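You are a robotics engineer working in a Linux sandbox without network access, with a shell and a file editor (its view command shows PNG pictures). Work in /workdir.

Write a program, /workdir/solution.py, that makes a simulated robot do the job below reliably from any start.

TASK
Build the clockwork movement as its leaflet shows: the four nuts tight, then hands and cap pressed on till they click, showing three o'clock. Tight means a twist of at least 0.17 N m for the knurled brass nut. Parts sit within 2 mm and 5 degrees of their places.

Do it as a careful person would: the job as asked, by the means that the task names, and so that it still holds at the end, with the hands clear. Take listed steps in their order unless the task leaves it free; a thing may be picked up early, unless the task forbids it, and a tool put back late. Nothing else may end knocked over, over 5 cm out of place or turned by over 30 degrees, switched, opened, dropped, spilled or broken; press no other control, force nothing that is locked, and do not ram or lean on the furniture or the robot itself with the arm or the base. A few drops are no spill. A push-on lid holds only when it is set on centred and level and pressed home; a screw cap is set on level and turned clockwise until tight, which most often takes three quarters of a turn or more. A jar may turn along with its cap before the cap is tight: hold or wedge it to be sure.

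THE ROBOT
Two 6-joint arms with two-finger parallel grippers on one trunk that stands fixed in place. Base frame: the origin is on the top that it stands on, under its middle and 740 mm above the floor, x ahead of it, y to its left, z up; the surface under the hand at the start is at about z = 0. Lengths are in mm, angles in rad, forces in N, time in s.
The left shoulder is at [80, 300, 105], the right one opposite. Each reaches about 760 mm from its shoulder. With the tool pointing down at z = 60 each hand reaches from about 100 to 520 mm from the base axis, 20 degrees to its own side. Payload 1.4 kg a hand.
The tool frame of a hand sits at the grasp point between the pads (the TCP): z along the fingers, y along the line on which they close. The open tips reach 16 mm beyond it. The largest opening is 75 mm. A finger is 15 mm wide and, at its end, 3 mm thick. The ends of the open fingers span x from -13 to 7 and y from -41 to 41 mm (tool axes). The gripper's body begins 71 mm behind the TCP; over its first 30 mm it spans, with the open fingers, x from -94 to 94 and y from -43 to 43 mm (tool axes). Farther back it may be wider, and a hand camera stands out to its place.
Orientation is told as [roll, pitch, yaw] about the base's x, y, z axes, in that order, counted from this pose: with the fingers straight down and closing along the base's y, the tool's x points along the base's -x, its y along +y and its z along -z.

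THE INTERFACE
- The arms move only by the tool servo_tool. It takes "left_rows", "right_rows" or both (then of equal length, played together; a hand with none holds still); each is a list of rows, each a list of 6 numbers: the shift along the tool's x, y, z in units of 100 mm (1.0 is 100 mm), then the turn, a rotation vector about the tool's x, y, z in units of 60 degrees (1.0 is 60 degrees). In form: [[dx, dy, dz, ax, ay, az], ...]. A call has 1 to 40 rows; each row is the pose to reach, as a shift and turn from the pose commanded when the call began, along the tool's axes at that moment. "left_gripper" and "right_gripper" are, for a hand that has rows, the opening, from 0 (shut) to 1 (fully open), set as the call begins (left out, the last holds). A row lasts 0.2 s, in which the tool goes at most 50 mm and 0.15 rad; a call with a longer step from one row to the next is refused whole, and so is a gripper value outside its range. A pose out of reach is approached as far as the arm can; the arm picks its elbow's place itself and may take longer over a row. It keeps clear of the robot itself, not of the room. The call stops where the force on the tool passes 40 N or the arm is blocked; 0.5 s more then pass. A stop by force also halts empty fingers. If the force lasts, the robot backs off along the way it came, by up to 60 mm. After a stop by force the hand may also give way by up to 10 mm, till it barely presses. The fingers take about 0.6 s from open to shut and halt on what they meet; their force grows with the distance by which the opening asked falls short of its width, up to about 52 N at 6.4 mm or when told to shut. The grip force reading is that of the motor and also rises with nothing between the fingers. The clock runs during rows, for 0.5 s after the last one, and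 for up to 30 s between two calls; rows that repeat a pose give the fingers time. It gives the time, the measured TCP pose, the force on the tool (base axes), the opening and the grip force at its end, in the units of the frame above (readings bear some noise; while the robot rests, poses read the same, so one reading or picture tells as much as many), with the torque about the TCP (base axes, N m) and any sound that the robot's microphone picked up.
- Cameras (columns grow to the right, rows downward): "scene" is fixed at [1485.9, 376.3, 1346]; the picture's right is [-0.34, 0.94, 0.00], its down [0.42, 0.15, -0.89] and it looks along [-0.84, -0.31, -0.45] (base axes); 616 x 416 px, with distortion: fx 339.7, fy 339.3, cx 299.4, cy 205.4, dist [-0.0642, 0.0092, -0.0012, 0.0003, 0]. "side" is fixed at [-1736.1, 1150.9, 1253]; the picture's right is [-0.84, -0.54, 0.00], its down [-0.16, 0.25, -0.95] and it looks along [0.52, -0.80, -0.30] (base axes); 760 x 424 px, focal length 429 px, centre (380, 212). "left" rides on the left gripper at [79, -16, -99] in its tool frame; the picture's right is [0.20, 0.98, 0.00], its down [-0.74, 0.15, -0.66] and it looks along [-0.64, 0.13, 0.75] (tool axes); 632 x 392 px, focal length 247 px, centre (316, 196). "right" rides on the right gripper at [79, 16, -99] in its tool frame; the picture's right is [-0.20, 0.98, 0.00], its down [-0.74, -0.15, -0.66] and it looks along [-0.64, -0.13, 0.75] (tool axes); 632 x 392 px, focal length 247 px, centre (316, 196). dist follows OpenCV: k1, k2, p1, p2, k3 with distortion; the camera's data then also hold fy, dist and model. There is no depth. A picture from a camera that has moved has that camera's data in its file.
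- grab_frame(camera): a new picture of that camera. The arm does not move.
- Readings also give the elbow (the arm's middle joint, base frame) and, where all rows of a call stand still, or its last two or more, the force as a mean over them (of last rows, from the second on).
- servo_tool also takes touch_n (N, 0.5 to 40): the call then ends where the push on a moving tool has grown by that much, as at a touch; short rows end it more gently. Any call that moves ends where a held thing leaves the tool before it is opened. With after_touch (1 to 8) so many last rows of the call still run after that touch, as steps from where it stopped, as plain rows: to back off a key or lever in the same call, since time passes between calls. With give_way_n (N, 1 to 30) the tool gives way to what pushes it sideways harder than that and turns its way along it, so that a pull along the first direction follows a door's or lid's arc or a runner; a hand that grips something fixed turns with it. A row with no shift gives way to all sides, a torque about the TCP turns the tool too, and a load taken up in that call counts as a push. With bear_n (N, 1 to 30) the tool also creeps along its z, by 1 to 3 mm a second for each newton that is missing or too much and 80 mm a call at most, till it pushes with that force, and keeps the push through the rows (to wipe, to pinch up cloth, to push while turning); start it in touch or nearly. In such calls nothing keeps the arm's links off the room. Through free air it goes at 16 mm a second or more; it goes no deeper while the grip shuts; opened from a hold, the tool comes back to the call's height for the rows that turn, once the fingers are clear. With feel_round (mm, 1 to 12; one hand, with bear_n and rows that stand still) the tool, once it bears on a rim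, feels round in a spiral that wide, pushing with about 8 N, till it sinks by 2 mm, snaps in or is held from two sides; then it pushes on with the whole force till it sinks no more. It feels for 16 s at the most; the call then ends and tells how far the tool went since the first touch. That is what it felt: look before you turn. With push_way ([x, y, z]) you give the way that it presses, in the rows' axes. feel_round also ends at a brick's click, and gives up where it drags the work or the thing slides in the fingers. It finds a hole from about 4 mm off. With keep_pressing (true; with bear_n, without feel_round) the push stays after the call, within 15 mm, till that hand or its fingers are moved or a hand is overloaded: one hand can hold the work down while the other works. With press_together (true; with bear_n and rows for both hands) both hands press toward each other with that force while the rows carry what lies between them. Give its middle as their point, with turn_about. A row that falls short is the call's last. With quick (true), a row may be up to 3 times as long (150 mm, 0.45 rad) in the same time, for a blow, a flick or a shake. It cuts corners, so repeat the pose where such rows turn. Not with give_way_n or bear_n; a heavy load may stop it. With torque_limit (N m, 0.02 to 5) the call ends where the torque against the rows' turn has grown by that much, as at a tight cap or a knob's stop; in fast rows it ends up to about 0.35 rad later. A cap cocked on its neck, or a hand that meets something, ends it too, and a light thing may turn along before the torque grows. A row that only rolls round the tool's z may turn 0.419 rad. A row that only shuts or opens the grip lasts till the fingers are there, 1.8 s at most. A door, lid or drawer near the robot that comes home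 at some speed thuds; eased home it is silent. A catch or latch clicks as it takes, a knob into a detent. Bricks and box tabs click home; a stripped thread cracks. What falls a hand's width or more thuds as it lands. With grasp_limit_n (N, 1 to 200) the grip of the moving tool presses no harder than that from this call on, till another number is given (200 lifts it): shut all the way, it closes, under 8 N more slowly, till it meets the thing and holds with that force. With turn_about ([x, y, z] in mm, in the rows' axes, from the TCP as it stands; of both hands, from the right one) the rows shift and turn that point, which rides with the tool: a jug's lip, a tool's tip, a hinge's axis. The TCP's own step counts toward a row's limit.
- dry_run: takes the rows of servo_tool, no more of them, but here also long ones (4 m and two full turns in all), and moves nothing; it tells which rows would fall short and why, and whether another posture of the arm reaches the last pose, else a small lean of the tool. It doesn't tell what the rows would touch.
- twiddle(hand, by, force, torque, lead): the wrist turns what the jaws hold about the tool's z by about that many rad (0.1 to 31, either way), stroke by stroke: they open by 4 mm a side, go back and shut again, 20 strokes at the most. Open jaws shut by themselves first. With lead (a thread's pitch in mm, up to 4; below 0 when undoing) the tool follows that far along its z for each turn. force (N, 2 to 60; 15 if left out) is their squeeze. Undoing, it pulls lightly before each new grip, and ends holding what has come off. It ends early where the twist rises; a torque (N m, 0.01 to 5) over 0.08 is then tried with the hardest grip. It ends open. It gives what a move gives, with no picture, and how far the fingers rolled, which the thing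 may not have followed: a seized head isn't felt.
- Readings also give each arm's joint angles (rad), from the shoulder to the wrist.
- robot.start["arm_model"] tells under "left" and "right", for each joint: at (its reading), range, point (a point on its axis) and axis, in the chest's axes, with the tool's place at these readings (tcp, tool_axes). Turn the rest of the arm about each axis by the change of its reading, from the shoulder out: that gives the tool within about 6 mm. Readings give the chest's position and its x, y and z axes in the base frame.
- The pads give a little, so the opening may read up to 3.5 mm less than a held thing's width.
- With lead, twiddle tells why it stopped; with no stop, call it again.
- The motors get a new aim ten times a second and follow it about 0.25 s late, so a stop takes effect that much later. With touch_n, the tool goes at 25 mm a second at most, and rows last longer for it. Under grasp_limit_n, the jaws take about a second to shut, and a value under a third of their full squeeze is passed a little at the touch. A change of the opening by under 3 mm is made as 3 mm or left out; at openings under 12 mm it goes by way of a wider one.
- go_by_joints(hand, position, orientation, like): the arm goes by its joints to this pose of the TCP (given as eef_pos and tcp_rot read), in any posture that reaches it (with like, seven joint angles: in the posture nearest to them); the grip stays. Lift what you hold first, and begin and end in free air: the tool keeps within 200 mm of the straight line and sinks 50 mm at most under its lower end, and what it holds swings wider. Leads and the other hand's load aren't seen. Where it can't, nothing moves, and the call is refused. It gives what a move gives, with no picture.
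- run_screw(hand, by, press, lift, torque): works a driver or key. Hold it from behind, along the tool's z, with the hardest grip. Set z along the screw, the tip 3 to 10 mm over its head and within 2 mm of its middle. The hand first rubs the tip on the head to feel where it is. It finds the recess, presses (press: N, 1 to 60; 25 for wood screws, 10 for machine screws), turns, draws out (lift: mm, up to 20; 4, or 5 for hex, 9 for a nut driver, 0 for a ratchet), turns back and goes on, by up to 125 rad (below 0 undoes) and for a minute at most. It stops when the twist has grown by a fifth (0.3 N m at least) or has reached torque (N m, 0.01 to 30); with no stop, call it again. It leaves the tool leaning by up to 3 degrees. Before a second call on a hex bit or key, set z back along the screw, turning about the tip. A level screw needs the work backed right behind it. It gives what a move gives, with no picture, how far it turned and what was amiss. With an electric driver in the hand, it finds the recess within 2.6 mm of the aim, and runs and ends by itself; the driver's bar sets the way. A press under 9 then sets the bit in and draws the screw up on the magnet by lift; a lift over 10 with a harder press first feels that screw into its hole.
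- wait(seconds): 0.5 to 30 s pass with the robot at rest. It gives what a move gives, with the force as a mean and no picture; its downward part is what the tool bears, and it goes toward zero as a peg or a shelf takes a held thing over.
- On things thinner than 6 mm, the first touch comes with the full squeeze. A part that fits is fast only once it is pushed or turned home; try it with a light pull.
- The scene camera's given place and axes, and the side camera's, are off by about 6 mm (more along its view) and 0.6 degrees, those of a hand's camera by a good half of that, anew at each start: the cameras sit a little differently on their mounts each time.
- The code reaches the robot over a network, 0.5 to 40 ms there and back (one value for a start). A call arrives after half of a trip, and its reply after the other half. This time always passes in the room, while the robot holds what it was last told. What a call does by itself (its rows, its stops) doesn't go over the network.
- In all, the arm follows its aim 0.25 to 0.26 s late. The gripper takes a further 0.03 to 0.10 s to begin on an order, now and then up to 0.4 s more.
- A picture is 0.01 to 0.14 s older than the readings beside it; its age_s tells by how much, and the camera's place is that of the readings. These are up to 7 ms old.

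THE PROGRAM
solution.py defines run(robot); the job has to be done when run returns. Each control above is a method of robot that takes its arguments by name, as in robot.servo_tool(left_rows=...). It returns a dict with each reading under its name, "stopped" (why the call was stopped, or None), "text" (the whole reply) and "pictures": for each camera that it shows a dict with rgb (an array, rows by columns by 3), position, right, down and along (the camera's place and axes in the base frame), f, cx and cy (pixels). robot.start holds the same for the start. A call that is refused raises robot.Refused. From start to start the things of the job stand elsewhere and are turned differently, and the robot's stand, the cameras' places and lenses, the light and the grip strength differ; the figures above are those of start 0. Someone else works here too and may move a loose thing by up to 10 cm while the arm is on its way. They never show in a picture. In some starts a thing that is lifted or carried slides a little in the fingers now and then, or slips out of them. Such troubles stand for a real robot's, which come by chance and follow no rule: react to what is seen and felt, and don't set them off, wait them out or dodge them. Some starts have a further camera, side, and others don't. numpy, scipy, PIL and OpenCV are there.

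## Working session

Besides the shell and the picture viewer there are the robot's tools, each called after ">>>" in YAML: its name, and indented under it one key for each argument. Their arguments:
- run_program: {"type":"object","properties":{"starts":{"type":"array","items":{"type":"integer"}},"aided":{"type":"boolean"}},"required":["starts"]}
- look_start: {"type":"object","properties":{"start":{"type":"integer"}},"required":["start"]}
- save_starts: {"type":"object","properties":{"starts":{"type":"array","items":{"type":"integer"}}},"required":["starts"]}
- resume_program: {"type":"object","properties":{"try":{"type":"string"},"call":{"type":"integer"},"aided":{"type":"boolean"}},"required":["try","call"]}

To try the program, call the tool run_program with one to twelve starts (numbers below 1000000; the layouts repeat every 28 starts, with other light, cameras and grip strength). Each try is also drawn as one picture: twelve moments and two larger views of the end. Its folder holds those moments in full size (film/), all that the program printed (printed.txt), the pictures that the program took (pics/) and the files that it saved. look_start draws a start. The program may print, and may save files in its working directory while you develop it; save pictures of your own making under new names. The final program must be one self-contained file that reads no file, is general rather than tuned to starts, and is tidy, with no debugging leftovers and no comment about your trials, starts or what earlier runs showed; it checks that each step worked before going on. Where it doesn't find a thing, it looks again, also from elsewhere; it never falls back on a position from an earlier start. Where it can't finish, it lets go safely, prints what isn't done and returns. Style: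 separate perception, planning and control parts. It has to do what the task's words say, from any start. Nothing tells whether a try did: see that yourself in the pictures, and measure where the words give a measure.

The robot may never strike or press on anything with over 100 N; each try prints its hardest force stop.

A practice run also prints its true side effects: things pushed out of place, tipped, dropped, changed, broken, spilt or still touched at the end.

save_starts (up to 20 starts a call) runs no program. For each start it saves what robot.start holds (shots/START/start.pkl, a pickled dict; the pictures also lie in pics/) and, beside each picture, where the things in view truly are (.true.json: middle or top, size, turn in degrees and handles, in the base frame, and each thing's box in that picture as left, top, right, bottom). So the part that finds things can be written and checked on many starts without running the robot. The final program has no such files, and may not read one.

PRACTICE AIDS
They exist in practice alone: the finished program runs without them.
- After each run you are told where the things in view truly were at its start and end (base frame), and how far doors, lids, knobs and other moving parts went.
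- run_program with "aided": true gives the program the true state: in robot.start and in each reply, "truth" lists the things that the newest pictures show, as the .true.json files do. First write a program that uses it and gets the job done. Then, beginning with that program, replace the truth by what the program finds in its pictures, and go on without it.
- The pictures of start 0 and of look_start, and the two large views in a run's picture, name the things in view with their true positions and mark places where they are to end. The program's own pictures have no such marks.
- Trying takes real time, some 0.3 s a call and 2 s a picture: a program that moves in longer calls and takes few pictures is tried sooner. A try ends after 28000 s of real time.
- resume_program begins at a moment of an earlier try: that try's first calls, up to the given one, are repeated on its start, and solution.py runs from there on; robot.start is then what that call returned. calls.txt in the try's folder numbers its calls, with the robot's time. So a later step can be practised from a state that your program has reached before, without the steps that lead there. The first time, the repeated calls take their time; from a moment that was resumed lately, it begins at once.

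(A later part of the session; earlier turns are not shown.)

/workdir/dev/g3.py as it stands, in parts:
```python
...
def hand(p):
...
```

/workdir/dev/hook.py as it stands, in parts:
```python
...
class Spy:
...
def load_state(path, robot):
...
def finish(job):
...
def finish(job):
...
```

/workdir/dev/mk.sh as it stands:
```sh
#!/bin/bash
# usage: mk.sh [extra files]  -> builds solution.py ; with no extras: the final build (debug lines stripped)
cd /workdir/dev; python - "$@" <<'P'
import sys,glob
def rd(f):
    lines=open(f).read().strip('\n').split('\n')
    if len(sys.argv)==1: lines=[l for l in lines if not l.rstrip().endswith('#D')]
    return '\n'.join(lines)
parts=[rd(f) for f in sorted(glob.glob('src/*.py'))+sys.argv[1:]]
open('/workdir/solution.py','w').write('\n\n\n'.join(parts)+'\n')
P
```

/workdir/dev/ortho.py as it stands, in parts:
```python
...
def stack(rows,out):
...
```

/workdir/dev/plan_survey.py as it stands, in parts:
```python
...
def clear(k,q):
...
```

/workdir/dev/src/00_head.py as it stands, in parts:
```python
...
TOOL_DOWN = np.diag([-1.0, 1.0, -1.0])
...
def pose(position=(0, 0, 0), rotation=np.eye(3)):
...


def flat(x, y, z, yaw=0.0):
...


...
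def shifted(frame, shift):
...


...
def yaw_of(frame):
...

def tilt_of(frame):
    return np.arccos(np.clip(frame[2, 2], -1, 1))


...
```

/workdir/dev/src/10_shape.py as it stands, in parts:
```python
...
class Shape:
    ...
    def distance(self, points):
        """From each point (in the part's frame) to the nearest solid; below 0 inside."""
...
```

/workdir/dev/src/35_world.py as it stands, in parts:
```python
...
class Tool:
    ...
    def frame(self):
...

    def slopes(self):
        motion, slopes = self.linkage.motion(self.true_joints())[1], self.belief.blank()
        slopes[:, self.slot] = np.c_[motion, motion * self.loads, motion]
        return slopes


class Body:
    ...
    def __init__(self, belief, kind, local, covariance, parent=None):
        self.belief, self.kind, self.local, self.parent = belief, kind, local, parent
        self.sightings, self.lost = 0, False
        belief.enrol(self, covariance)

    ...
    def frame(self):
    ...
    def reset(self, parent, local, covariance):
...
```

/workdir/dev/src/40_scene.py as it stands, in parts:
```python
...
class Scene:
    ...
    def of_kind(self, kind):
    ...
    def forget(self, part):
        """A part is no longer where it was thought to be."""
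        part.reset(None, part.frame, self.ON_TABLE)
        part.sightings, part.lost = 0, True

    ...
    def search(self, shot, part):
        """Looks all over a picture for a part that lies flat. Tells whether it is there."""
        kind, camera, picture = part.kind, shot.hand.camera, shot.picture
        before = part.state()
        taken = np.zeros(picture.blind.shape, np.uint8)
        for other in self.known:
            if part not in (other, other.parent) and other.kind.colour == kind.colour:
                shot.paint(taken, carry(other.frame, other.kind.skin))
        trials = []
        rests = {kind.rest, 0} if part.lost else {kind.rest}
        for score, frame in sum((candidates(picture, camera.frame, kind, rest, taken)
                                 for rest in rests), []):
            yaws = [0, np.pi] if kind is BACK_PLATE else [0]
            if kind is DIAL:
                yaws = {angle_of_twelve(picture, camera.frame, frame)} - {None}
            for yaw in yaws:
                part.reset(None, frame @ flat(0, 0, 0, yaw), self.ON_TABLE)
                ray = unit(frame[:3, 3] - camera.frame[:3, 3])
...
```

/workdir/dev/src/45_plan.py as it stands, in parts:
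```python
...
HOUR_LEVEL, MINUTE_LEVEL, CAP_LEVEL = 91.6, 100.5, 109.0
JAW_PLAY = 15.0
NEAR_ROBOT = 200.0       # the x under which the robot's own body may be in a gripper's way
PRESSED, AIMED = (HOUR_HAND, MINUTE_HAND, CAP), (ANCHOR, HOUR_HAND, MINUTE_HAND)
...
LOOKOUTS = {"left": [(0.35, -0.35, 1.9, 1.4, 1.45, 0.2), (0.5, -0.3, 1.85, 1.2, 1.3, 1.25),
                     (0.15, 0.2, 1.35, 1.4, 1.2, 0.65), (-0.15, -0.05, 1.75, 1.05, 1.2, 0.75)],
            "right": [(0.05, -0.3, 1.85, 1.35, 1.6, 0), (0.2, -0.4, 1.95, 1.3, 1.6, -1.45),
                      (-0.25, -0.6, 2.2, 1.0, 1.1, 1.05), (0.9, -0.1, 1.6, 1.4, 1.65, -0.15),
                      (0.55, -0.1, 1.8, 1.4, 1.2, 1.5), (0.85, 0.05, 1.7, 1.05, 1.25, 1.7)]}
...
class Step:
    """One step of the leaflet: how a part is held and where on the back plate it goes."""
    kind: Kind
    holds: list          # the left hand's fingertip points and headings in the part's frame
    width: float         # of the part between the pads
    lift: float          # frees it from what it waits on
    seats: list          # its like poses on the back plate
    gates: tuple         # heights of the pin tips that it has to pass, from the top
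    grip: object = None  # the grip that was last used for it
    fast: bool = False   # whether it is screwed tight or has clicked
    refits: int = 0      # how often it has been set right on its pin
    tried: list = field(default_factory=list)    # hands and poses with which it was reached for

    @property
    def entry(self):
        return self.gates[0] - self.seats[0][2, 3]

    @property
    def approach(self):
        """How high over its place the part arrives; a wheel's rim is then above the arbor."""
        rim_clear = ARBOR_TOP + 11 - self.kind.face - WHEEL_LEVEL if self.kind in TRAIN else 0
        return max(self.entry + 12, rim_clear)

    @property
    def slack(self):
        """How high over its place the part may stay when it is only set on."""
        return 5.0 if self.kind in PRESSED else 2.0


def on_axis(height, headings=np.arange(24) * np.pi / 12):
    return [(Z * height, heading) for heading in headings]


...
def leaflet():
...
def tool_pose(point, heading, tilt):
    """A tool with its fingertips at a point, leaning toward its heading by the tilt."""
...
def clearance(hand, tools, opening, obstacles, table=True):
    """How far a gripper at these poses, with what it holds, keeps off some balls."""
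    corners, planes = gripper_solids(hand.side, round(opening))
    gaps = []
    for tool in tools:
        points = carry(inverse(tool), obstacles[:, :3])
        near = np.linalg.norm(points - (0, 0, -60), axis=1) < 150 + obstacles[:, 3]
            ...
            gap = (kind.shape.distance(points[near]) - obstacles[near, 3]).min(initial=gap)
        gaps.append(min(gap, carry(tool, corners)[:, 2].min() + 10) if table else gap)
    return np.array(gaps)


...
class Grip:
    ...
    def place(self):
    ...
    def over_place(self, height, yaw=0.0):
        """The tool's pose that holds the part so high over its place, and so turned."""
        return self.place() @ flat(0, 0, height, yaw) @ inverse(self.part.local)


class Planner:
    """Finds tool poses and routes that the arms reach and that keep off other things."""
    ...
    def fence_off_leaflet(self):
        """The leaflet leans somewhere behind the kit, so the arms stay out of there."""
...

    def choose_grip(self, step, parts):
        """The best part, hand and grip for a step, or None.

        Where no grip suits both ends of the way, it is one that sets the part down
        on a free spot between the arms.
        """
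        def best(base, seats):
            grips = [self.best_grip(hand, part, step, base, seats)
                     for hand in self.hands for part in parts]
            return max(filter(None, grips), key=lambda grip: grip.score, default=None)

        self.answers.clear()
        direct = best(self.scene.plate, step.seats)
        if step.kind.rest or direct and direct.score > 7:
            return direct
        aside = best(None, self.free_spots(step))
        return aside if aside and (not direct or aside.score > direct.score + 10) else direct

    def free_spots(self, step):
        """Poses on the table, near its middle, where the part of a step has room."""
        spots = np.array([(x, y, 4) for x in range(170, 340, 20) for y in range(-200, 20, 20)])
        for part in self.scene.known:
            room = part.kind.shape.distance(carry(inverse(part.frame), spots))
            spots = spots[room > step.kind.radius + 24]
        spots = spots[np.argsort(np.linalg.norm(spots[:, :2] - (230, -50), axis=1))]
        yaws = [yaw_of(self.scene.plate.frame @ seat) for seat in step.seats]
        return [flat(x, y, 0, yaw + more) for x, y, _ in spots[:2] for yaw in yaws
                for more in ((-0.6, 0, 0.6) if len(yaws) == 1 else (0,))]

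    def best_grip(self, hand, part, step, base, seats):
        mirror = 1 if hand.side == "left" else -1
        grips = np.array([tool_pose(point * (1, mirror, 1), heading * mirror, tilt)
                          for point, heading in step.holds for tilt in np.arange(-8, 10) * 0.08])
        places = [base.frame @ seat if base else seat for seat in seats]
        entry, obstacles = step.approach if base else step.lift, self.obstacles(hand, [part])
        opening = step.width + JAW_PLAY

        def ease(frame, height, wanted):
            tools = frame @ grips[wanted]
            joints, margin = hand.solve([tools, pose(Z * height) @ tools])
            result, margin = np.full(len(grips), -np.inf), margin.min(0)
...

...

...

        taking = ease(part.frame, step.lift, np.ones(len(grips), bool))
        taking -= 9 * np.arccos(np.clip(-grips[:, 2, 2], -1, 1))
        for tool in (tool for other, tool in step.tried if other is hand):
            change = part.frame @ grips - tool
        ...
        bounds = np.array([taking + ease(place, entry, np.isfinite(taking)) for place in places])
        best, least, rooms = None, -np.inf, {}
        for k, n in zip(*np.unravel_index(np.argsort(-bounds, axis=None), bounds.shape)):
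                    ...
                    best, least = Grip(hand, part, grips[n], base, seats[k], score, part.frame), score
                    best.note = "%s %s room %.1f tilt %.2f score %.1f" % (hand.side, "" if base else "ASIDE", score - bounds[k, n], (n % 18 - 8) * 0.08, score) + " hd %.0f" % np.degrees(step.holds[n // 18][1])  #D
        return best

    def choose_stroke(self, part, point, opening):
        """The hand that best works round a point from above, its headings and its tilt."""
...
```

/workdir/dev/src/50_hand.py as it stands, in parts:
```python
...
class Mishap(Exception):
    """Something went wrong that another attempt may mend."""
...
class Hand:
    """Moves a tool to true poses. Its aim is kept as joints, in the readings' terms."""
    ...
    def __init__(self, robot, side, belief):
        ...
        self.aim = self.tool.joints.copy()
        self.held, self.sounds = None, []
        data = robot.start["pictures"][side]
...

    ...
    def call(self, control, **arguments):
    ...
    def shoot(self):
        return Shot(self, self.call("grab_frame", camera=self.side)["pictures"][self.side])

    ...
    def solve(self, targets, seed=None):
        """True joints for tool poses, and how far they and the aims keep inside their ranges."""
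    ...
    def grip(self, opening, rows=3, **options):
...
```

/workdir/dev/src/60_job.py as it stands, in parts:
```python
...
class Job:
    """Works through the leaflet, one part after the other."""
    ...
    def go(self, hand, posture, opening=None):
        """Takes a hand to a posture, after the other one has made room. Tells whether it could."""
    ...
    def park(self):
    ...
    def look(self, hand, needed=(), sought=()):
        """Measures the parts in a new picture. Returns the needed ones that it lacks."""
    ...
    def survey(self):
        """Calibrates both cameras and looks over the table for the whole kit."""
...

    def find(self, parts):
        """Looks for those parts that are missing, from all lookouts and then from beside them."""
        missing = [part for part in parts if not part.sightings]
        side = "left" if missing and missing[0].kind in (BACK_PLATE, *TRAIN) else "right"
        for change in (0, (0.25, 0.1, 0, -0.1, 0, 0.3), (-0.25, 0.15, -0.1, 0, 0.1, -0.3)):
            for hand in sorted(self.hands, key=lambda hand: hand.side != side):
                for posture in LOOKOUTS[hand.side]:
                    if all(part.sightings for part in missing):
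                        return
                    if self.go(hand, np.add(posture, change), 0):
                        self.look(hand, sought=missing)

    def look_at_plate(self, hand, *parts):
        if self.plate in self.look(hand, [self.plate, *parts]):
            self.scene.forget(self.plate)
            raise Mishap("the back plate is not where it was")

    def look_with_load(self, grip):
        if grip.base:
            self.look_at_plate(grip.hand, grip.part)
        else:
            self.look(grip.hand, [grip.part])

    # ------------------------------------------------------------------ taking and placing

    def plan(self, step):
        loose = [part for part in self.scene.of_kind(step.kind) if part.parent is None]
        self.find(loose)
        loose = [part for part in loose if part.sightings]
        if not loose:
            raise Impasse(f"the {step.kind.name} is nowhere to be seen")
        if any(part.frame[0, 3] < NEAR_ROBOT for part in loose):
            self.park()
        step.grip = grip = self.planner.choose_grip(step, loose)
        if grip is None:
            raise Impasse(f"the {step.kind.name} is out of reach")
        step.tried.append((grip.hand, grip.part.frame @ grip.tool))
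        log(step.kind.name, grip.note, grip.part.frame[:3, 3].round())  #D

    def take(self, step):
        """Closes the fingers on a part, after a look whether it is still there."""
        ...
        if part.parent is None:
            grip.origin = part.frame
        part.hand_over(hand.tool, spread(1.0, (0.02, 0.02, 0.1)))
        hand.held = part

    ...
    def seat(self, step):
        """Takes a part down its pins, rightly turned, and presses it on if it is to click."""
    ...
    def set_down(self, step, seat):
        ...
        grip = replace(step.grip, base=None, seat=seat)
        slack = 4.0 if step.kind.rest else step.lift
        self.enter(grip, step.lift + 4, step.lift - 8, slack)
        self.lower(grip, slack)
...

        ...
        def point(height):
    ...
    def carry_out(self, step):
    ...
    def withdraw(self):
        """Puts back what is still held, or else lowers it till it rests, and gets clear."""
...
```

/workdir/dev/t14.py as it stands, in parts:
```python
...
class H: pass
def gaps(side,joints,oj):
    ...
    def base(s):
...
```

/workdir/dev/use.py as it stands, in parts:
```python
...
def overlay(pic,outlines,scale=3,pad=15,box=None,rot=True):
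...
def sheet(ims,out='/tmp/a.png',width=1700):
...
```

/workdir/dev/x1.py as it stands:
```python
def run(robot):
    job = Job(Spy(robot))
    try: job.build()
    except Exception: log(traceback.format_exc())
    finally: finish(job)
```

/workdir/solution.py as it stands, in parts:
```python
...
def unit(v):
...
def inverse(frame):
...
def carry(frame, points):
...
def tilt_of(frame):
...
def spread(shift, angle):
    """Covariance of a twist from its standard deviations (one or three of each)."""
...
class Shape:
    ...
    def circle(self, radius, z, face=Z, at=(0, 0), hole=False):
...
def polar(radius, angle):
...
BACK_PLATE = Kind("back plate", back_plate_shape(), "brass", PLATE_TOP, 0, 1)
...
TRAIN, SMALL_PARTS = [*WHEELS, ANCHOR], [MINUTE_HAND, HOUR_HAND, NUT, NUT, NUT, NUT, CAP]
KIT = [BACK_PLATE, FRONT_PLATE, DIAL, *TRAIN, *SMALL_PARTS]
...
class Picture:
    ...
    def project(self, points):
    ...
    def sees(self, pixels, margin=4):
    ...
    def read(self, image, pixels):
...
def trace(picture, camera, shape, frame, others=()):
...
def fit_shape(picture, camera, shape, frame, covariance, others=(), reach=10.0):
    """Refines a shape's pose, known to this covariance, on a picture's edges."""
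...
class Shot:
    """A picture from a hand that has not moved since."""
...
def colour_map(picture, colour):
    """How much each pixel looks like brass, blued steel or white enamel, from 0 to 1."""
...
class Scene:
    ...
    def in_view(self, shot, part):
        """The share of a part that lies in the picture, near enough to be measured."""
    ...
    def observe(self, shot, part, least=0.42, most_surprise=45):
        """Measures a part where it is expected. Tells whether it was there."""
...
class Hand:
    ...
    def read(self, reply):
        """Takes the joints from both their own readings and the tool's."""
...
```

```bash
cd /workdir/dev; cat > src/42_fallen.py <<'E'
# =============================================================================
# Perception: finding a fallen part, however it lies, in several pictures at once
# =============================================================================

class View:
    """A picture, its camera's pose and a mask of what no known part accounts for."""

    def __init__(self, shot, known):
        self.picture, self.camera = shot.picture, shot.hand.camera.frame
        self.strange = np.float32(self.picture.blind == 0)
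        for part in known:
            seen = carry(inverse(self.camera) @ part.frame, part.kind.balls[:, :3])
            ahead = seen[:, 2] > 25
            pixels = np.rint(self.picture.project(seen[ahead])).astype(int).tolist()
            radii = (part.kind.balls[ahead, 3] + 2) * self.picture.focal / seen[ahead, 2] + 1.5
            for pixel, radius in zip(pixels, radii):
                cv2.circle(self.strange, pixel, int(radius), 0, -1)

    def traces(self, kind, points):
        """How dense strange edges of a part's colour lie round these points; nan if unseen."""
        picture, seen = self.picture, carry(inverse(self.camera), points)
        steepness = (picture.slope_x ** 2 + picture.slope_y ** 2).sum(-1)
        colour = cv2.dilate(colour_map(picture, kind.colour), np.ones((3, 3)))
        size = (0.4 * kind.radius + 2) * picture.focal / np.median(seen[..., 2])
        density = cv2.GaussianBlur(steepness / (steepness + 16) * colour * self.strange, (0, 0), size)
        pixels = picture.project(seen).clip(-9, 9999)
        return np.where(picture.sees(pixels), picture.read(density, pixels), np.nan)

    def merits(self, shape, frames, blur):
        """How well strange edges bear out a shape at each of many poses."""
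        edges, rods = shape.edges[::1 + len(shape.edges) // 70], shape.rods[::2]
        frames = np.float32(inverse(self.camera) @ frames)
        turns, origins = np.swapaxes(frames[:, :3, :3], 1, 2), frames[:, None, :3, 3]
        points, tangents, *faces = [np.float32(edges[:, k:k + 3]) @ turns for k in (0, 3, 6, 9)]
        points, middles = points + origins, np.float32(rods[:, :3]) @ turns + origins
        axes = np.broadcast_to(turns[:, 2:], middles.shape)
        sides = unit(np.cross(middles, axes)) * np.float32(rods[:, 3:4])
        facing = np.min([(points * face).sum(-1) for face in faces], axis=0) < 0
        facing = np.c_[facing, np.ones((len(frames), 2 * len(rods)), bool)]
        points = np.concatenate([points, middles + sides, middles - sides], axis=1)
        pixels = self.picture.project(points)
        along = self.picture.project(points + np.concatenate([tangents, axes, axes], axis=1)) - pixels
        evidence = self.picture.evidence(pixels, along[..., ::-1] * [1, -1], blur)
        evidence *= facing * self.picture.read(self.strange, pixels)
        return evidence.sum(1) / (facing.sum(1) + 15)


def tumbled_poses(views, kind, near):
    """Likely poses of a part that fell near a point: random ones, climbing on the evidence."""
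    rng = np.random.default_rng(0)
    reach, middle = np.arange(-140, 141, 4), kind.skin.mean(0)
    grid = np.stack(np.meshgrid(near[0] + reach, near[1] + reach, np.arange(4, 100, 6)), -1)
    traces = np.sort([view.traces(kind, grid) for view in views], axis=0)
    traces = np.nan_to_num(np.sqrt(np.maximum(traces[0], 0) * np.maximum(traces[1], 0)))
    chances = traces.ravel() ** 4 + 1e-12
    places = rng.choice(grid.reshape(-1, 3), 30000, p=chances / chances.sum())[None]
    turns = Rotation.from_quat(rng.standard_normal((30000, 4))).as_matrix()[None]
    for blur, kept, scatter in ((4, 600, 3.5), (4, 300, 3), (4, 150, 2.5), (2, 100, 2),
                                (2, 60, 1.5), (2, 40, 1), (1, 30, 0.7), (1, 20, 0.5)):
        frames = np.zeros(turns.shape[:2] + (4, 4)) + np.eye(4)
        frames[..., :3, :3], frames[..., :3, 3] = turns, places - turns @ middle
        sunk = np.maximum(-3 - (frames[..., 2, :3] @ kind.skin.T).min(-1) - frames[..., 2, 3], 0)
        merits = sum(np.concatenate([view.merits(kind.shape, some, blur) for some in
                                     np.array_split(frames.reshape(-1, 4, 4), 10)])
                     for view in views).reshape(sunk.shape) - 0.03 * sunk
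        chains = np.argsort(-merits.max(0))[:kept]
        best = merits.argmax(0)[chains], chains
        twists = rng.standard_normal((max(20, 4000 // kept), kept, 6)) * scatter
        twists[0] = 0
        spins = Rotation.from_rotvec(twists[..., 3:].reshape(-1, 3) / (0.4 * kind.bulk))
        places = places[best] + twists[..., :3]
        turns = spins.as_matrix().reshape(-1, kept, 3, 3) @ turns[best]
        print(blur, merits[best][[0, 5, -1]])  #D
    return frames[best]
E
cat > t34.py <<'E'
exec(open('/workdir/solution.py').read())
exec('def overlay'+open('use.py').read().split('def overlay')[1])
def log(*a): print(*a)
ims=[]
for run,ns,name,near in (('031_start228',(113,116,119,122),'escape wheel',(340,250)),('030_start217',(136,139,142,145),'small wheel',(310,230))):
    views=[]
    for n in ns:
        job=load_state('/workdir/runs/%s/pre%03d.pkl'%(run,n),None); hand=job.hands[0]
        shot=Shot(hand,dict(rgb=cv2.imread('/workdir/runs/%s/raw%03d_left.png'%(run,n))[...,::-1],f=247,cx=316,cy=196))
        for p in job.scene.known:
            if job.scene.in_view(shot,p)>0.3: job.scene.observe(shot,p)
        views.append(View(shot,job.scene.known))
    kind=[k for k in KIT if k.name==name][0]
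    t=time.time(); F=tumbled_poses(views,kind,near); print(time.time()-t)
    for f in F[:8]: print(carry(f,Z*27).round(),np.degrees(tilt_of(f)).round(),[round(fit_shape(v.picture,v.camera,kind.shape,f,spread(1.5,0.04)).support,2) for v in views])
    for v in views:
        ims.append(overlay(v.picture,[trace(v.picture,v.camera,kind.shape,F[0])],300))
    ims.append(np.uint8(views[0].picture.rgb*(0.3+0.7*views[0].strange[...,None]))[::-1,::-1])
sheet(ims,width=1900)
E
./mk.sh hook.py x1.py; python t34.py
```

```text
4 [1.3  1.26 1.06]
4 [1.43 1.4  1.24]
4 [1.47 1.45 1.35]
2 [1.39 1.36 1.25]
2 [1.39 1.37 1.31]
2 [1.41 1.39 1.35]
1 [1.   0.94 0.86]
1 [1.   0.96 0.92]
2.6311135292053223
[477. 100.  54.] 54.0 [0.37, 0.41, 0.33, 0.0]
[485.  98.  40.] 44.0 [0.4, 0.37, 0.39, 0.38]
[489.  98.  37.] 44.0 [0.42, 0.35, 0.38, 0.36]
[495.  92.  29.] 44.0 [0.39, 0.37, 0.44, 0.35]
[484.  98.  40.] 44.0 [0.42, 0.39, 0.4, 0.4]
[486.  94.  41.] 48.0 [0.39, 0.4, 0.4, 0.0]
[478.  97.  46.] 50.0 [0.38, 0.35, 0.32, 0.0]
[479.  99.  53.] 55.0 [0.4, 0.4, 0.36, 0.0]
4 [1.31 1.23 0.99]
4 [1.31 1.29 1.11]
4 [1.36 1.32 1.21]
2 [1.35 1.28 1.09]
2 [1.41 1.34 1.17]
2 [1.41 1.37 1.22]
1 [1.17 1.15 1.03]
1 [1.21 1.17 1.12]
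3.0127546787261963
[297. 226.  24.] 35.0 [0.53, 0.46, 0.51, 0.54]
[297. 225.  25.] 33.0 [0.53, 0.46, 0.51, 0.53]
[297. 226.  25.] 33.0 [0.53, 0.46, 0.5, 0.55]
[297. 226.  24.] 35.0 [0.53, 0.46, 0.51, 0.54]
[297. 226.  24.] 32.0 [0.53, 0.46, 0.5, 0.53]
[298. 226.  24.] 33.0 [0.53, 0.46, 0.49, 0.55]
[298. 226.  24.] 32.0 [0.53, 0.45, 0.49, 0.54]
[297. 226.  25.] 35.0 [0.54, 0.45, 0.5, 0.54]
```

View /tmp/a.png

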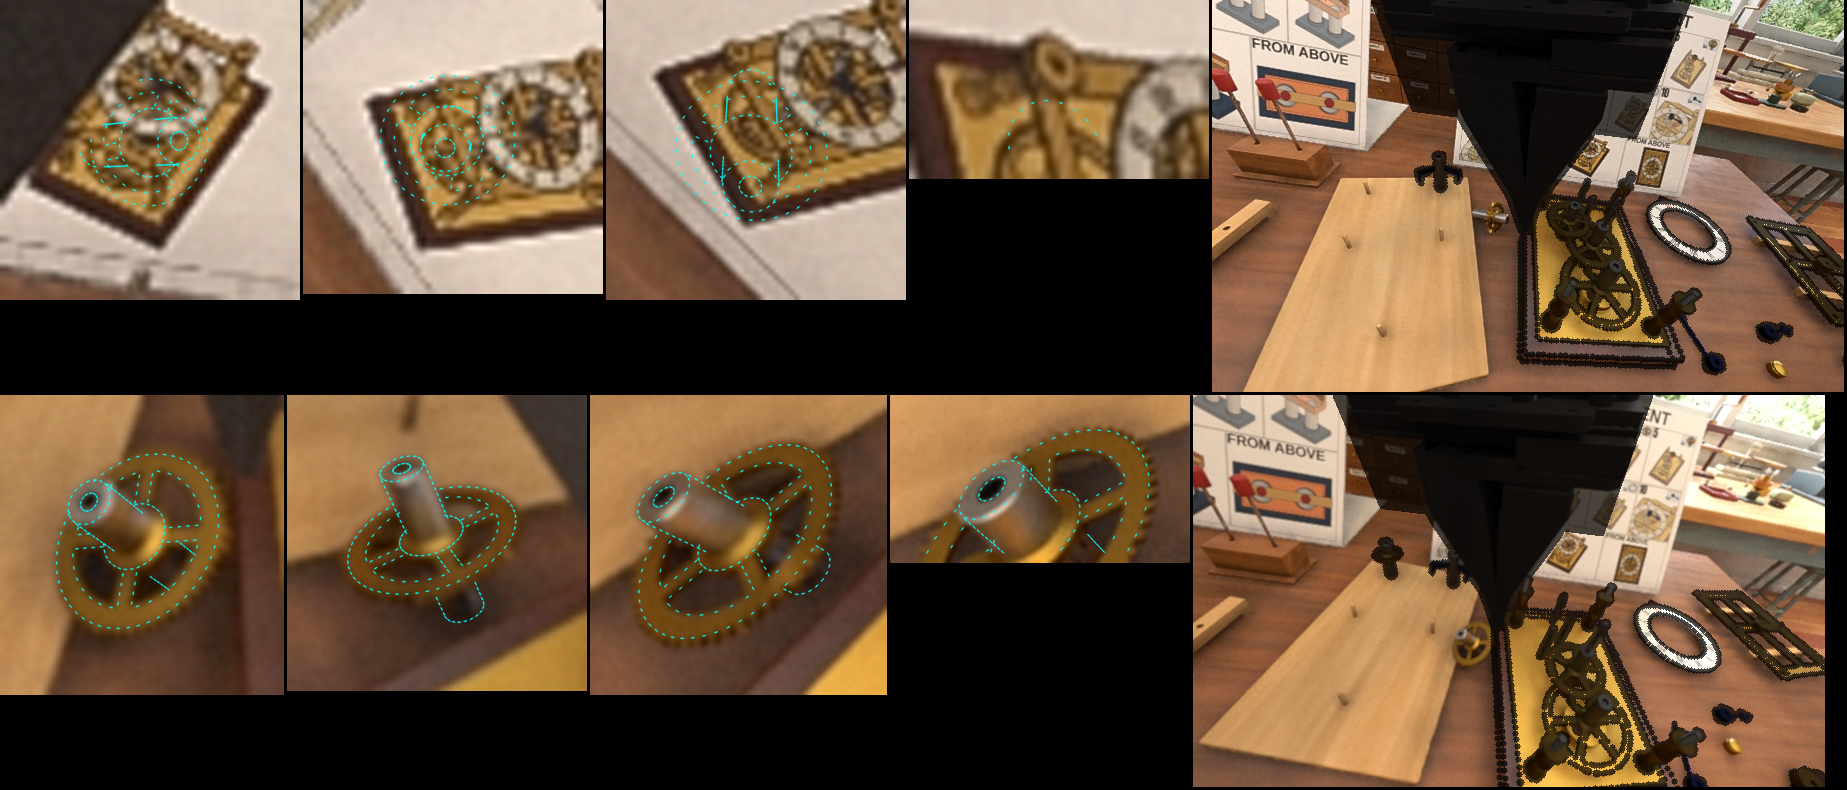

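```bash
cd /workdir/dev; python - <<'P'
s=open('src/42_fallen.py').read()
s=s[:s.index('def tumbled_poses')]+'''def fall_sites(views, kind, near, farthest):
    """The places round a point where most views show traces of such a part."""
    reach = np.arange(-160, 161, 4)
    grid = np.stack(np.meshgrid(near[0] + reach, near[1] + reach, np.arange(4, 100, 6)), -1)
    traces = np.array([view.traces(kind, grid) for view in views])
    seen = np.isfinite(traces).sum(0)
    score = np.nansum(np.sqrt(np.abs(traces)), 0) / (seen + 0.5)
    score *= (seen > 1) & (grid[..., 0] < farthest)
    for _ in range(4):
        site = grid.reshape(-1, 3)[score.argmax()]
        score[np.linalg.norm(grid - site, axis=-1) < kind.radius + 15] = 0
        yield site


def tumbled_pose(views, kind, site):
    """The pose near a site that the views bear out best, by random starts that climb."""
    rng, middle = np.random.default_rng(0), kind.skin.mean(0)
    places = site + rng.standard_normal((1, 30000, 3)) * (2 + 0.2 * kind.radius) * (1, 1, 1.3)
    turns = Rotation.from_quat(rng.standard_normal((30000, 4))).as_matrix()[None]
    for blur, kept, scatter in ((4, 600, 3.5), (4, 300, 3), (4, 150, 2.5), (2, 100, 2),
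                                (2, 60, 1.5), (2, 40, 1), (1, 30, 0.7), (1, 20, 0.5), (1, 1, 0)):
        frames = np.zeros(turns.shape[:2] + (4, 4)) + np.eye(4)
        frames[..., :3, :3], frames[..., :3, 3] = turns, places - turns @ middle
        lowest = (frames[..., 2, :3] @ kind.skin.T).min(-1) + frames[..., 2, 3]
        merits = np.concatenate([sum(view.merits(kind.shape, some, blur) for view in views)
                                 for some in np.array_split(frames.reshape(-1, 4, 4), 10)])
        merits = merits.reshape(lowest.shape) + 0.03 * np.minimum(lowest + 3, 0)
        chains = np.argsort(-merits.max(0))[:kept]
        best = merits.argmax(0)[chains], chains
        twists = rng.standard_normal((max(20, 4000 // kept), kept, 6)) * scatter
        twists[0] = 0
        spins = Rotation.from_rotvec(twists[..., 3:].reshape(-1, 3) / (0.4 * kind.bulk))
        places = places[best] + twists[..., :3]
        turns = spins.as_matrix().reshape(-1, kept, 3, 3) @ turns[best]
    return merits.max() / len(views), frames[best][0]
'''
open('src/42_fallen.py','w').write(s)
s=open('t34.py').read()
s=s[:s.index('    t=time.time()')]+'''    t=time.time(); R=[]
    for site in fall_sites(views,kind,near,job.plate.frame[0,3]+125):
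        m,f=tumbled_pose(views,kind,site); R.append((m,f))
        print(site,'%.2f'%m,carry(f,Z*27).round(),np.degrees(tilt_of(f)).round(),[round(fit_shape(v.picture,v.camera,kind.shape,f,spread(1.5,0.04)).support,2) for v in views],'%.0fs'%(time.time()-t))
    F=max(R,key=lambda r:r[0])[1]
    for v in views:
        ims.append(overlay(v.picture,[trace(v.picture,v.camera,kind.shape,F)],300))
sheet(ims,width=1250)
'''
open('t34.py','w').write(s)
P
./mk.sh hook.py x1.py; python t34.py
```

```text
[352 234  22] 0.23 [353. 238.  17.] 68.0 [0.44, 0.47, 0.48, 0.51] 3s
[336 234  52] 0.22 [353. 238.  16.] 66.0 [0.45, 0.44, 0.49, 0.48] 5s
[428 102  94] 0.23 [444. 102.  76.] 120.0 [0.36, 0.32, 0.46, 0.0] 7s
[340 226  88] 0.14 [337. 231.  34.] 8.0 [0.27, 0.31, 0.27, 0.17] 9s
[298 222  16] 0.31 [297. 226.  25.] 33.0 [0.53, 0.46, 0.51, 0.53] 3s
[278 218  52] 0.30 [297. 225.  25.] 34.0 [0.53, 0.46, 0.51, 0.54] 6s
[306 218  82] 0.17 [296. 226.  52.] 139.0 [0.28, 0.35, 0.25, 0.31] 8s
[334 238   4] 0.23 [302. 235.  23.] 155.0 [0.53, 0.48, 0.39, 0.32] 10s
```

View /tmp/a.png

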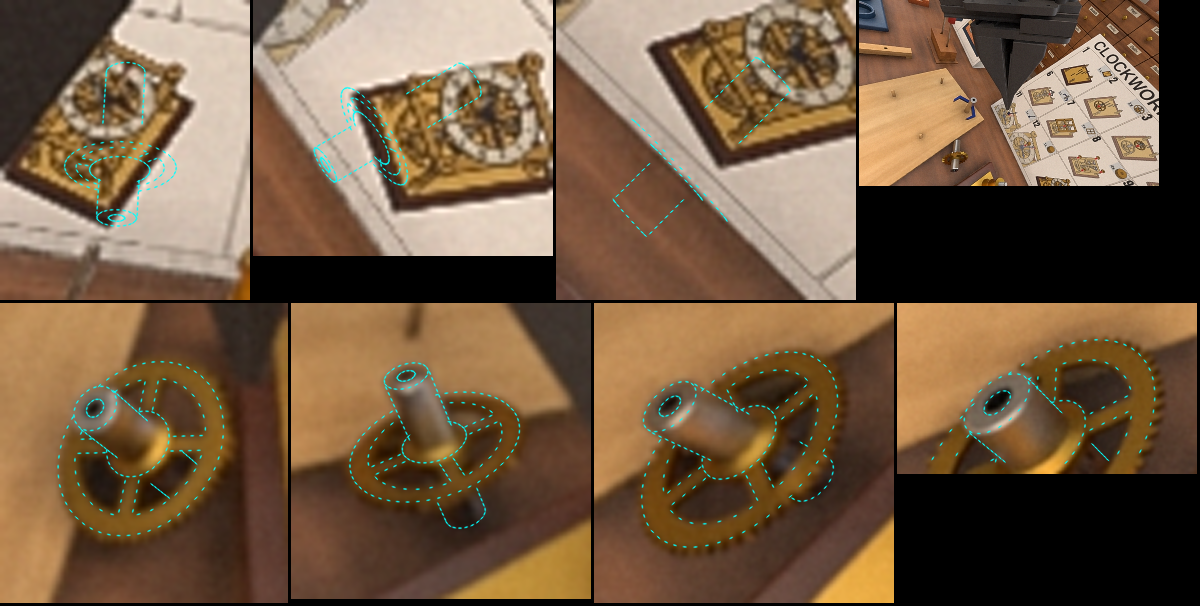

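```bash
cd /workdir/dev; python - <<'P'
def sub(f,a,b,n=1):
    s=open(f).read(); assert s.count(a)>=1,(f,a); open(f,'w').write(s.replace(a,b) if n==0 else s.replace(a,b,n))
f='src/42_fallen.py'
sub(f,'''def fall_sites(views, kind, near, farthest):
    """The places round a point where most views show traces of such a part."""''','''def fall_sites(views, kind, near, plate):
    """The places round a point, on the table or on the work, that show most traces of a part."""''')
sub(f,'''    score *= (seen > 1) & (grid[..., 0] < farthest)
''','''    x, y, z = np.moveaxis(carry(inverse(plate), grid), -1, 0)
    score *= (seen > 1) & (x < 135) & ((z < 42) | (np.abs(x) < 115) & (np.abs(y) < 90))
''')
open(f,'a').write('''

def search_tumbled(views, scene, part):
    """Looks for a lost part in any attitude, near where it was last."""
    kind, trials = part.kind, []
    for site in fall_sites(views, kind, part.frame[:3, 3], scene.plate.frame):
        merit, frame = tumbled_pose(views, kind, site)
        others = [(other.kind.shape, other.frame) for other in scene.known]
        fits = [fit_shape(view.picture, view.camera, kind.shape, frame, spread(1.5, 0.04), others)
                for view in views]
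        support = sum(fit.support * fit.count for fit in fits) / sum(fit.count + 10 for fit in fits)
        trials.append((support + merit, frame))
        log("    site", site, "%.2f %.2f" % (merit, support), carry(frame, Z * kind.height / 2).round(), "tilt %.0f" % np.degrees(tilt_of(frame)), [round(fit.support, 2) for fit in fits])  #D
    score, frame = max(trials, key=lambda trial: trial[0])
    if score > 0.58:
        part.reset(None, frame, spread(2.5, 0.05))
        part.sightings = 1
''')
sub('src/35_world.py','self.sightings, self.lost = 0, False','self.sightings, self.losses = 0, 0')
sub('src/40_scene.py','part.sightings, part.lost = 0, True','part.sightings, part.losses = 0, part.losses + 1')
sub('src/40_scene.py','if part.lost else','if part.losses else')
f='src/45_plan.py'
sub(f,'''        direct = best(self.scene.plate, step.seats)
        if step.kind.rest or direct and direct.score > 7:
            return direct
        aside = best(None, self.free_spots(step))
        return aside if aside and (not direct or aside.score > direct.score + 10) else direct
''','''        direct = best(self.scene.plate, step.seats)
        if all(tilt_of(part.frame) > TOPPLED for part in parts):
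            return best(None, self.free_spots(step, np.arange(8) * np.pi / 4)) or direct
        if step.kind.rest or direct and direct.score > 7:
            return direct
        yaws = np.array([yaw_of(self.scene.plate.frame @ seat) for seat in step.seats])
        aside = best(None, self.free_spots(step, yaws if len(yaws) > 1 else yaws + (-0.6, 0, 0.6)))
        return aside if aside and (not direct or aside.score > direct.score + 10) else direct
''')
sub(f,'''        Where no grip suits both ends of the way, it is one that sets the part down
        on a free spot between the arms.
''','''        Where the part has toppled, or no grip suits both ends of the way, it is one that
        sets the part down upright on a free spot between the arms.
''')
sub(f,'def free_spots(self, step):','def free_spots(self, step, yaws):')
sub(f,'''        yaws = [yaw_of(self.scene.plate.frame @ seat) for seat in step.seats]
        return [flat(x, y, 0, yaw + more) for x, y, _ in spots[:2] for yaw in yaws
                for more in ((-0.6, 0, 0.6) if len(yaws) == 1 else (0,))]
''','''        return [flat(x, y, 0, yaw) for x, y, _ in spots[:2] for yaw in yaws]
''')
sub(f,'''JAW_PLAY = 15.0
''','''JAW_PLAY, TOPPLED = 15.0, 0.3
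''')
sub(f,'''        taking -= 9 * np.arccos(np.clip(-grips[:, 2, 2], -1, 1))
''','''        taking -= 9 * np.maximum(*(tilt_of(tools @ pose(rotation=TOOL_DOWN))
                                   for tools in (grips, part.frame @ grips)))
''')
sub('src/00_head.py','np.clip(frame[2, 2], -1, 1)','np.clip(frame[..., 2, 2], -1, 1)')
sub(f,'''    def choose_stroke(''','''    def lookouts_round(self, point):
        """A hand, and postures from which it looks down on a point from several sides."""
        hand = min(self.hands, key=lambda hand: np.linalg.norm(point[:2] - hand.linkage.base))
        offset, obstacles = point[:2] - hand.linkage.base, np.r_[self.obstacles(hand), self.body]
        postures = []
        for swing, back in ((0, -40), (0, 40), (-1.2, 30), (1.2, 30)):
            heading = np.arctan2(offset[1], offset[0]) + swing
            middle = np.r_[point[:2] - polar(back, heading), 0]
            tools = [tool_pose(middle + (ahead, 0, height), heading, tilt)
                     for ahead in (0, 70) for height in (110, 145) for tilt in (0, 0.2, 0.4)]
            joints, margins = hand.solve(tools)
            postures += [*joints[(margins > 0.03) & (clearance(hand, tools, 0, obstacles) > 18)][:1]]
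        return hand, postures

    def choose_stroke(''')
f='src/60_job.py'
s=open(f).read()
a=s.index('    def find(self, parts):'); b=s.index('    def look_at_plate(')
s=s[:a]+'''    def find(self, parts):
        """Looks for those parts that are missing. Each loss of one brings another way first."""
        losses = max((part.losses for part in parts if not part.sightings), default=0)
        ways = [self.look_nearby, self.look_for_tumbled, self.look_all_over]
        for way in np.roll(ways, 1 - losses):
            missing = [part for part in parts if not part.sightings]
            if missing:
                way(missing)

    def look_nearby(self, missing):
        """Looks from above where lost parts were last."""
        for part in (part for part in missing if part.losses):
            hand, postures = self.planner.lookouts_round(part.frame[:3, 3])
            for posture in postures:
                if not part.sightings and self.go(hand, posture, 0):
                    self.look(hand, sought=[part])

    def look_for_tumbled(self, missing):
        for part in (part for part in missing if part.losses and part is not self.plate):
            hand, postures = self.planner.lookouts_round(part.frame[:3, 3])
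            views = []
            for posture in postures:
                if self.go(hand, posture, 0):
                    self.look(hand)
                    views.append(View(hand.shot, self.scene.known))
            save_views(self, views, part)  #D
            if len(views) > 1:
                search_tumbled(views, self.scene, part)

    def look_all_over(self, missing):
        """Looks from all lookouts and then from beside them."""
        side = "left" if missing[0].kind in (BACK_PLATE, *TRAIN) else "right"
        for change in (0, (0.25, 0.1, 0, -0.1, 0, 0.3), (-0.25, 0.15, -0.1, 0, 0.1, -0.3)):
            for hand in sorted(self.hands, key=lambda hand: hand.side != side):
                for posture in LOOKOUTS[hand.side]:
                    if all(part.sightings for part in missing):
                        return
                    if self.go(hand, np.add(posture, change), 0):
                        self.look(hand, sought=missing)

'''+s[b:]
open(f,'w').write(s)
sub(f,'''            grip.origin = part.frame
''','''            grip.origin = part.frame if tilt_of(part.frame) < TOPPLED else grip.place()
''')
sub(f,'''spread(1.0, (0.02, 0.02, 0.1)))
        hand.held = part''','''spread(1.0, 0.02 + 0.08 * np.abs(part.frame[:3, 2])))
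        hand.held = part''')
sub('src/50_hand.py','''        return Shot(self, self.call("grab_frame", camera=self.side)["pictures"][self.side])''','''        self.shot = Shot(self, self.call("grab_frame", camera=self.side)["pictures"][self.side])
        return self.shot''')
sub('src/50_hand.py','self.held, self.sounds = None, []','self.held, self.shot, self.sounds = None, None, []')
open('hook.py','a').write('''
def save_views(job, views, part):
    save_state(job, 'v%d' % job.robot.n)
    pickle.dump(([(v.picture.rgb, v.picture.blind, v.camera) for v in views], job.scene.parts.index(part)), open('views%d.pkl' % job.robot.n, 'wb'))
''')
P
cat > x7.py <<'E'
DROPS, LAST = range(0, 5), 4
def run(robot):
    job = Job(Spy(robot)); rng = np.random.default_rng(int(abs(robot.start['left_eef_pos'][0]) * 10)); done = set(); armed = [None]
    fit, play = Job.fit, Hand.play
    def fit2(self, step):
        k = self.steps.index(step)
        if k in DROPS and k not in done: done.add(k); armed[0] = step.grip.hand
        return fit(self, step)
    def play2(self, aims, opening=None, **o):
        if armed[0] is self and len(aims) > 5:
            armed[0] = None; n = int(len(aims) * rng.uniform(0.3, 0.8))
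            play(self, aims[:n])
            try: play(self, aims[n:n + 2], 40)
            except Mishap: pass
            log('DROPPED at', n, 'of', len(aims), self.held.frame[:3, 3].round())
            raise Mishap('dropped on purpose')
        return play(self, aims, opening, **o)
    Job.fit, Hand.play = fit2, play2
    try:
        job.survey()
        for k, step in enumerate(job.steps[:LAST + 1]):
            try: job.carry_out(step)
            except Impasse as e: log('Impasse', e); print('Impasse', e); job.withdraw()
            save_state(job, 's%d' % k)
        job.park()
    except Exception: log(traceback.format_exc())
    finally: finish(job)
E
./mk.sh hook.py x7.py; cat > t35.py <<'E'
exec(open('/workdir/solution.py').read())
def log(*a): print(*a)
def save_state(*a): pass
for run,ns,name,near in (('031_start228',(113,116,119,122),'escape wheel',(340,250)),('030_start217',(136,139,142,145),'small wheel',(310,230))):
    views=[]
    for n in ns:
        job=load_state('/workdir/runs/%s/pre%03d.pkl'%(run,n),None); hand=job.hands[0]
        shot=Shot(hand,dict(rgb=cv2.imread('/workdir/runs/%s/raw%03d_left.png'%(run,n))[...,::-1],f=247,cx=316,cy=196))
        views.append(View(shot,job.scene.known))
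    st=[s for s in leaflet() if s.kind.name==name][0]; part=job.scene.of_kind(st.kind)[0]; print(part.frame[:3,3])
    P=Planner(job.scene,job.hands); P.fence_off_leaflet()
    print(np.array(P.lookouts_round(part.frame[:3,3])[1]))
    search_tumbled(views,job.scene,part)
    for h in job.hands: h.is_clear=lambda p: True
    t=time.time(); g=P.choose_grip(st,[part]); print(g.note,time.time()-t,np.degrees(tilt_of(part.frame@g.tool@pose(rotation=TOOL_DOWN))),g.seat[:3,3],(part.frame@g.tool)[:3,1])
E
python t35.py
```

```text
[372.17 219.65 108.85]
[[ 0.25  0.54  1.14  1.47  1.57  0.  ]
 [ 0.25  0.2   1.6   1.34  1.57  0.  ]
 [ 0.29  0.21  1.59  1.34  1.57 -1.16]
 [ 0.21  0.21  1.59  1.34  1.57  1.16]]
    site [352.17 235.65  22.  ] 0.22 0.44 [353. 239.  17.] tilt 68 [0.44, 0.44, 0.48, 0.51]
    site [236.17 111.65  34.  ] 0.08 0.21 [237. 108.  26.] tilt 84 [0.26, 0.23, 0.0, 0.0]
    site [324.17 235.65  40.  ] 0.21 0.42 [353. 239.  19.] tilt 68 [0.43, 0.43, 0.46, 0.47]
    site [252.17  95.65   4.  ] 0.10 0.35 [250. 106.  23.] tilt 144 [0.65, 0.45, 0.0, 0.0]
right ASIDE room -61.1 tilt -0.48 score -60.4 hd 210 2.4846582412719727 42.43028838992445 [190. -60.   0.] [-0.91  0.32 -0.27]
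[300.7  168.42  94.12]
[[ 0.5   0.33  1.44  1.37  1.57  0.  ]
 [ 0.5   0.02  1.8   1.32  1.57  0.  ]
 [ 0.54  0.03  1.8   1.32  1.57 -1.16]
 [ 0.46  0.03  1.8   1.32  1.57  1.16]]
    site [296.7  224.42  16.  ] 0.29 0.48 [297. 226.  25.] tilt 34 [0.53, 0.46, 0.51, 0.54]
    site [288.7  208.42  58.  ] 0.28 0.48 [297. 225.  25.] tilt 34 [0.54, 0.46, 0.5, 0.55]
    site [332.7  240.42   4.  ] 0.26 0.41 [297. 225.  26.] tilt 33 [0.47, 0.41, 0.4, 0.46]
    site [264.7  236.42  40.  ] 0.28 0.48 [297. 226.  25.] tilt 33 [0.53, 0.46, 0.51, 0.54]
left ASIDE room 9.0 tilt 0.32 score 13.0 hd 15 0.7639656066894531 16.42127817598834 [ 250. -180.    0.] [-0.96 -0.23 -0.14]
```

```bash
cd /workdir/dev; python - <<'P'
def sub(f,a,b,n=1):
    s=open(f).read(); assert s.count(a)>=1,(f,a); open(f,'w').write(s.replace(a,b) if n==0 else s.replace(a,b,n))
f='src/45_plan.py'
sub(f,'''

def on_axis(''','''
    def grips(self, side, toppled):
        """Tool poses in the part's frame. A toppled part may also be held across."""
        mirror = 1 if side == "left" else -1
        tilts = 0.08 * (np.arange(-16, 17) if toppled else np.arange(-8, 10))
        return np.array([tool_pose(point * (1, mirror, 1) + 6 * across * Z, heading * mirror, tilt)
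                         @ pose(5 * across * Z) for point, heading in self.holds
                         for tilt, across in zip(tilts, toppled * np.abs(np.sin(tilts)))])


def on_axis(''')
s=open(f).read()
a=s.index('    def choose_grip('); b=s.index('    def best_grip(')
s=s[:a]+'''    def choose_grip(self, step, parts):
        """The best part, hand and grip for a step, or None.

        Where no grip suits both ends of the way, it is one that sets the part down on a
        free spot between the arms. A toppled part is stood up there, or else laid there.
        """
        def best(base, seats):
            grips = [self.best_grip(hand, part, step, base, seats)
                     for hand in self.hands for part in parts]
            return max(filter(None, grips), key=lambda grip: grip.score, default=None)

        def rather(first, second, by):
            return second if second and (not first or second.score > first.score + by) else first

        self.answers.clear()
        if all(part.toppled for part in parts):
            spots = self.free_spots(step, np.arange(8) * np.pi / 4)
            standing = best(None, spots) or best(self.scene.plate, step.seats)
            if standing and standing.score > 5:
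                return standing
            parts, lying = parts[:1], pose(rotation=parts[0].frame[:3, :3])
            points = carry(lying, step.kind.skin)
            lying[:3, 3] = -np.r_[points[:, :2].mean(0), points[:, 2].min()]
            return rather(standing, best(None, [spot @ lying for spot in spots]), 4)
        direct = best(self.scene.plate, step.seats)
        if step.kind.rest or direct and direct.score > 7:
            return direct
        yaws = np.array([yaw_of(self.scene.plate.frame @ seat) for seat in step.seats])
        spots = self.free_spots(step, yaws if len(yaws) > 1 else yaws + (-0.6, 0, 0.6))
        return rather(direct, best(None, spots), 10)

    def free_spots(self, step, yaws):
        """Poses on the table, near its middle, where the part of a step has room."""
        spots = np.array([(x, y, 4) for x in range(170, 340, 20) for y in range(-200, 20, 20)])
        for part in self.scene.known:
            room = part.kind.shape.distance(carry(inverse(part.frame), spots))
            spots = spots[room > step.kind.radius + 24]
        spots = spots[np.argsort(np.linalg.norm(spots[:, :2] - (230, -50), axis=1))]
        return [flat(x, y, 0, yaw) for x, y, _ in spots[:2] for yaw in yaws]

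'''+s[b:]
open(f,'w').write(s)
sub(f,'''        mirror = 1 if hand.side == "left" else -1
        grips = np.array([tool_pose(point * (1, mirror, 1), heading * mirror, tilt)
                          for point, heading in step.holds for tilt in np.arange(-8, 10) * 0.08])
        places = [base.frame @ seat if base else seat for seat in seats]
        entry, obstacles = step.approach if base else step.lift, self.obstacles(hand, [part])
        opening = step.width + JAW_PLAY
''','''        grips, opening = step.grips(hand.side, part.toppled), step.width + JAW_PLAY
        places = [base.frame @ seat if base else seat for seat in seats]
        entry = step.approach if base else step.lift
        obstacles = self.obstacles(hand, [] if part.toppled else [part])
''')
sub(f,'best, least, rooms = None, -np.inf, {}','best, least, rooms = None, -50.0, {}')
sub(f,'''(n % 18 - 8) * 0.08, score) + " hd %.0f" % np.degrees(step.holds[n // 18][1])''','''(n % 33 - 16) * 0.08 if part.toppled else (n % 18 - 8) * 0.08, score) + " hd %.0f" % np.degrees(step.holds[n // (33 if part.toppled else 18)][1]) + (" world %.0f seat %.0f" % tuple(np.degrees([tilt_of(part.frame @ grips[n] @ pose(rotation=TOOL_DOWN)), tilt_of(seats[k])])) if part.toppled else "")''')
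sub(f,'JAW_PLAY, TOPPLED = 15.0, 0.3','JAW_PLAY = 15.0')
sub(f,'''        return self.place() @ flat(0, 0, height, yaw) @ inverse(self.part.local)''','''        return shifted(self.place() @ flat(0, 0, 0, yaw) @ inverse(self.part.local), Z * height)''')
sub('src/35_world.py','''    def slopes(self):
        if self.parent is None:''','''    @property
    def toppled(self):
        return tilt_of(self.frame) > 0.3

    def slopes(self):
        if self.parent is None:''')
f='src/60_job.py'
sub(f,'part.frame if tilt_of(part.frame) < TOPPLED else grip.place()','grip.place() if part.toppled else part.frame')
sub(f,'''        slack = 4.0 if step.kind.rest else step.lift
''','''        slack = 4.0 if step.kind.rest and seat[2, 3] > step.kind.rest / 2 else step.lift
''')
P
./mk.sh hook.py x7.py; sed -i 's/,np.degrees(tilt_of(part.frame@g.tool.*/,g.seat[:3,3],(part.frame@g.tool)[:3,1])/' t35.py; python t35.py | grep -v "site\|^ \[\|^\[\["
```

```text
[372.17 219.65 108.85]
left ASIDE room 3.6 tilt 1.12 score 0.7 hd 330 world 16 seat 0 5.122920274734497 [190. -60.   0.] [ 0.91 -0.32  0.27]
[300.7  168.42  94.12]
left ASIDE room 4.0 tilt 0.32 score 8.0 hd 15 world 16 seat 0 1.1362323760986328 [ 250. -180.    0.] [-0.96 -0.23 -0.14]
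```

```bash
cd /workdir/dev; python - <<'P'
def sub(f,a,b,n=1):
    s=open(f).read(); assert s.count(a)>=1,(f,a); open(f,'w').write(s.replace(a,b) if n==0 else s.replace(a,b,n))
f='src/45_plan.py'
sub(f,'''        gaps.append(min(gap, carry(tool, corners)[:, 2].min() + 10) if table else gap)''','''        heights = carry(tool, corners)[:, 2] + np.where(corners[:, 2] > -20, 10, -6)
        gaps.append(min(gap, heights.min()) if table else gap)''')
P
./mk.sh hook.py x7.py; python t35.py | grep -v "site\|^ \[\|^\[\["
```

```text
[372.17 219.65 108.85]
left ASIDE room 4.2 tilt 1.20 score 0.5 hd 330 world 16 seat 68 5.162257671356201 [199.2  -29.09   5.75] [ 0.91 -0.32  0.27]
[300.7  168.42  94.12]
left ASIDE room 4.0 tilt 0.32 score 8.0 hd 15 world 16 seat 0 1.1235051155090332 [ 250. -180.    0.] [-0.96 -0.23 -0.14]
```

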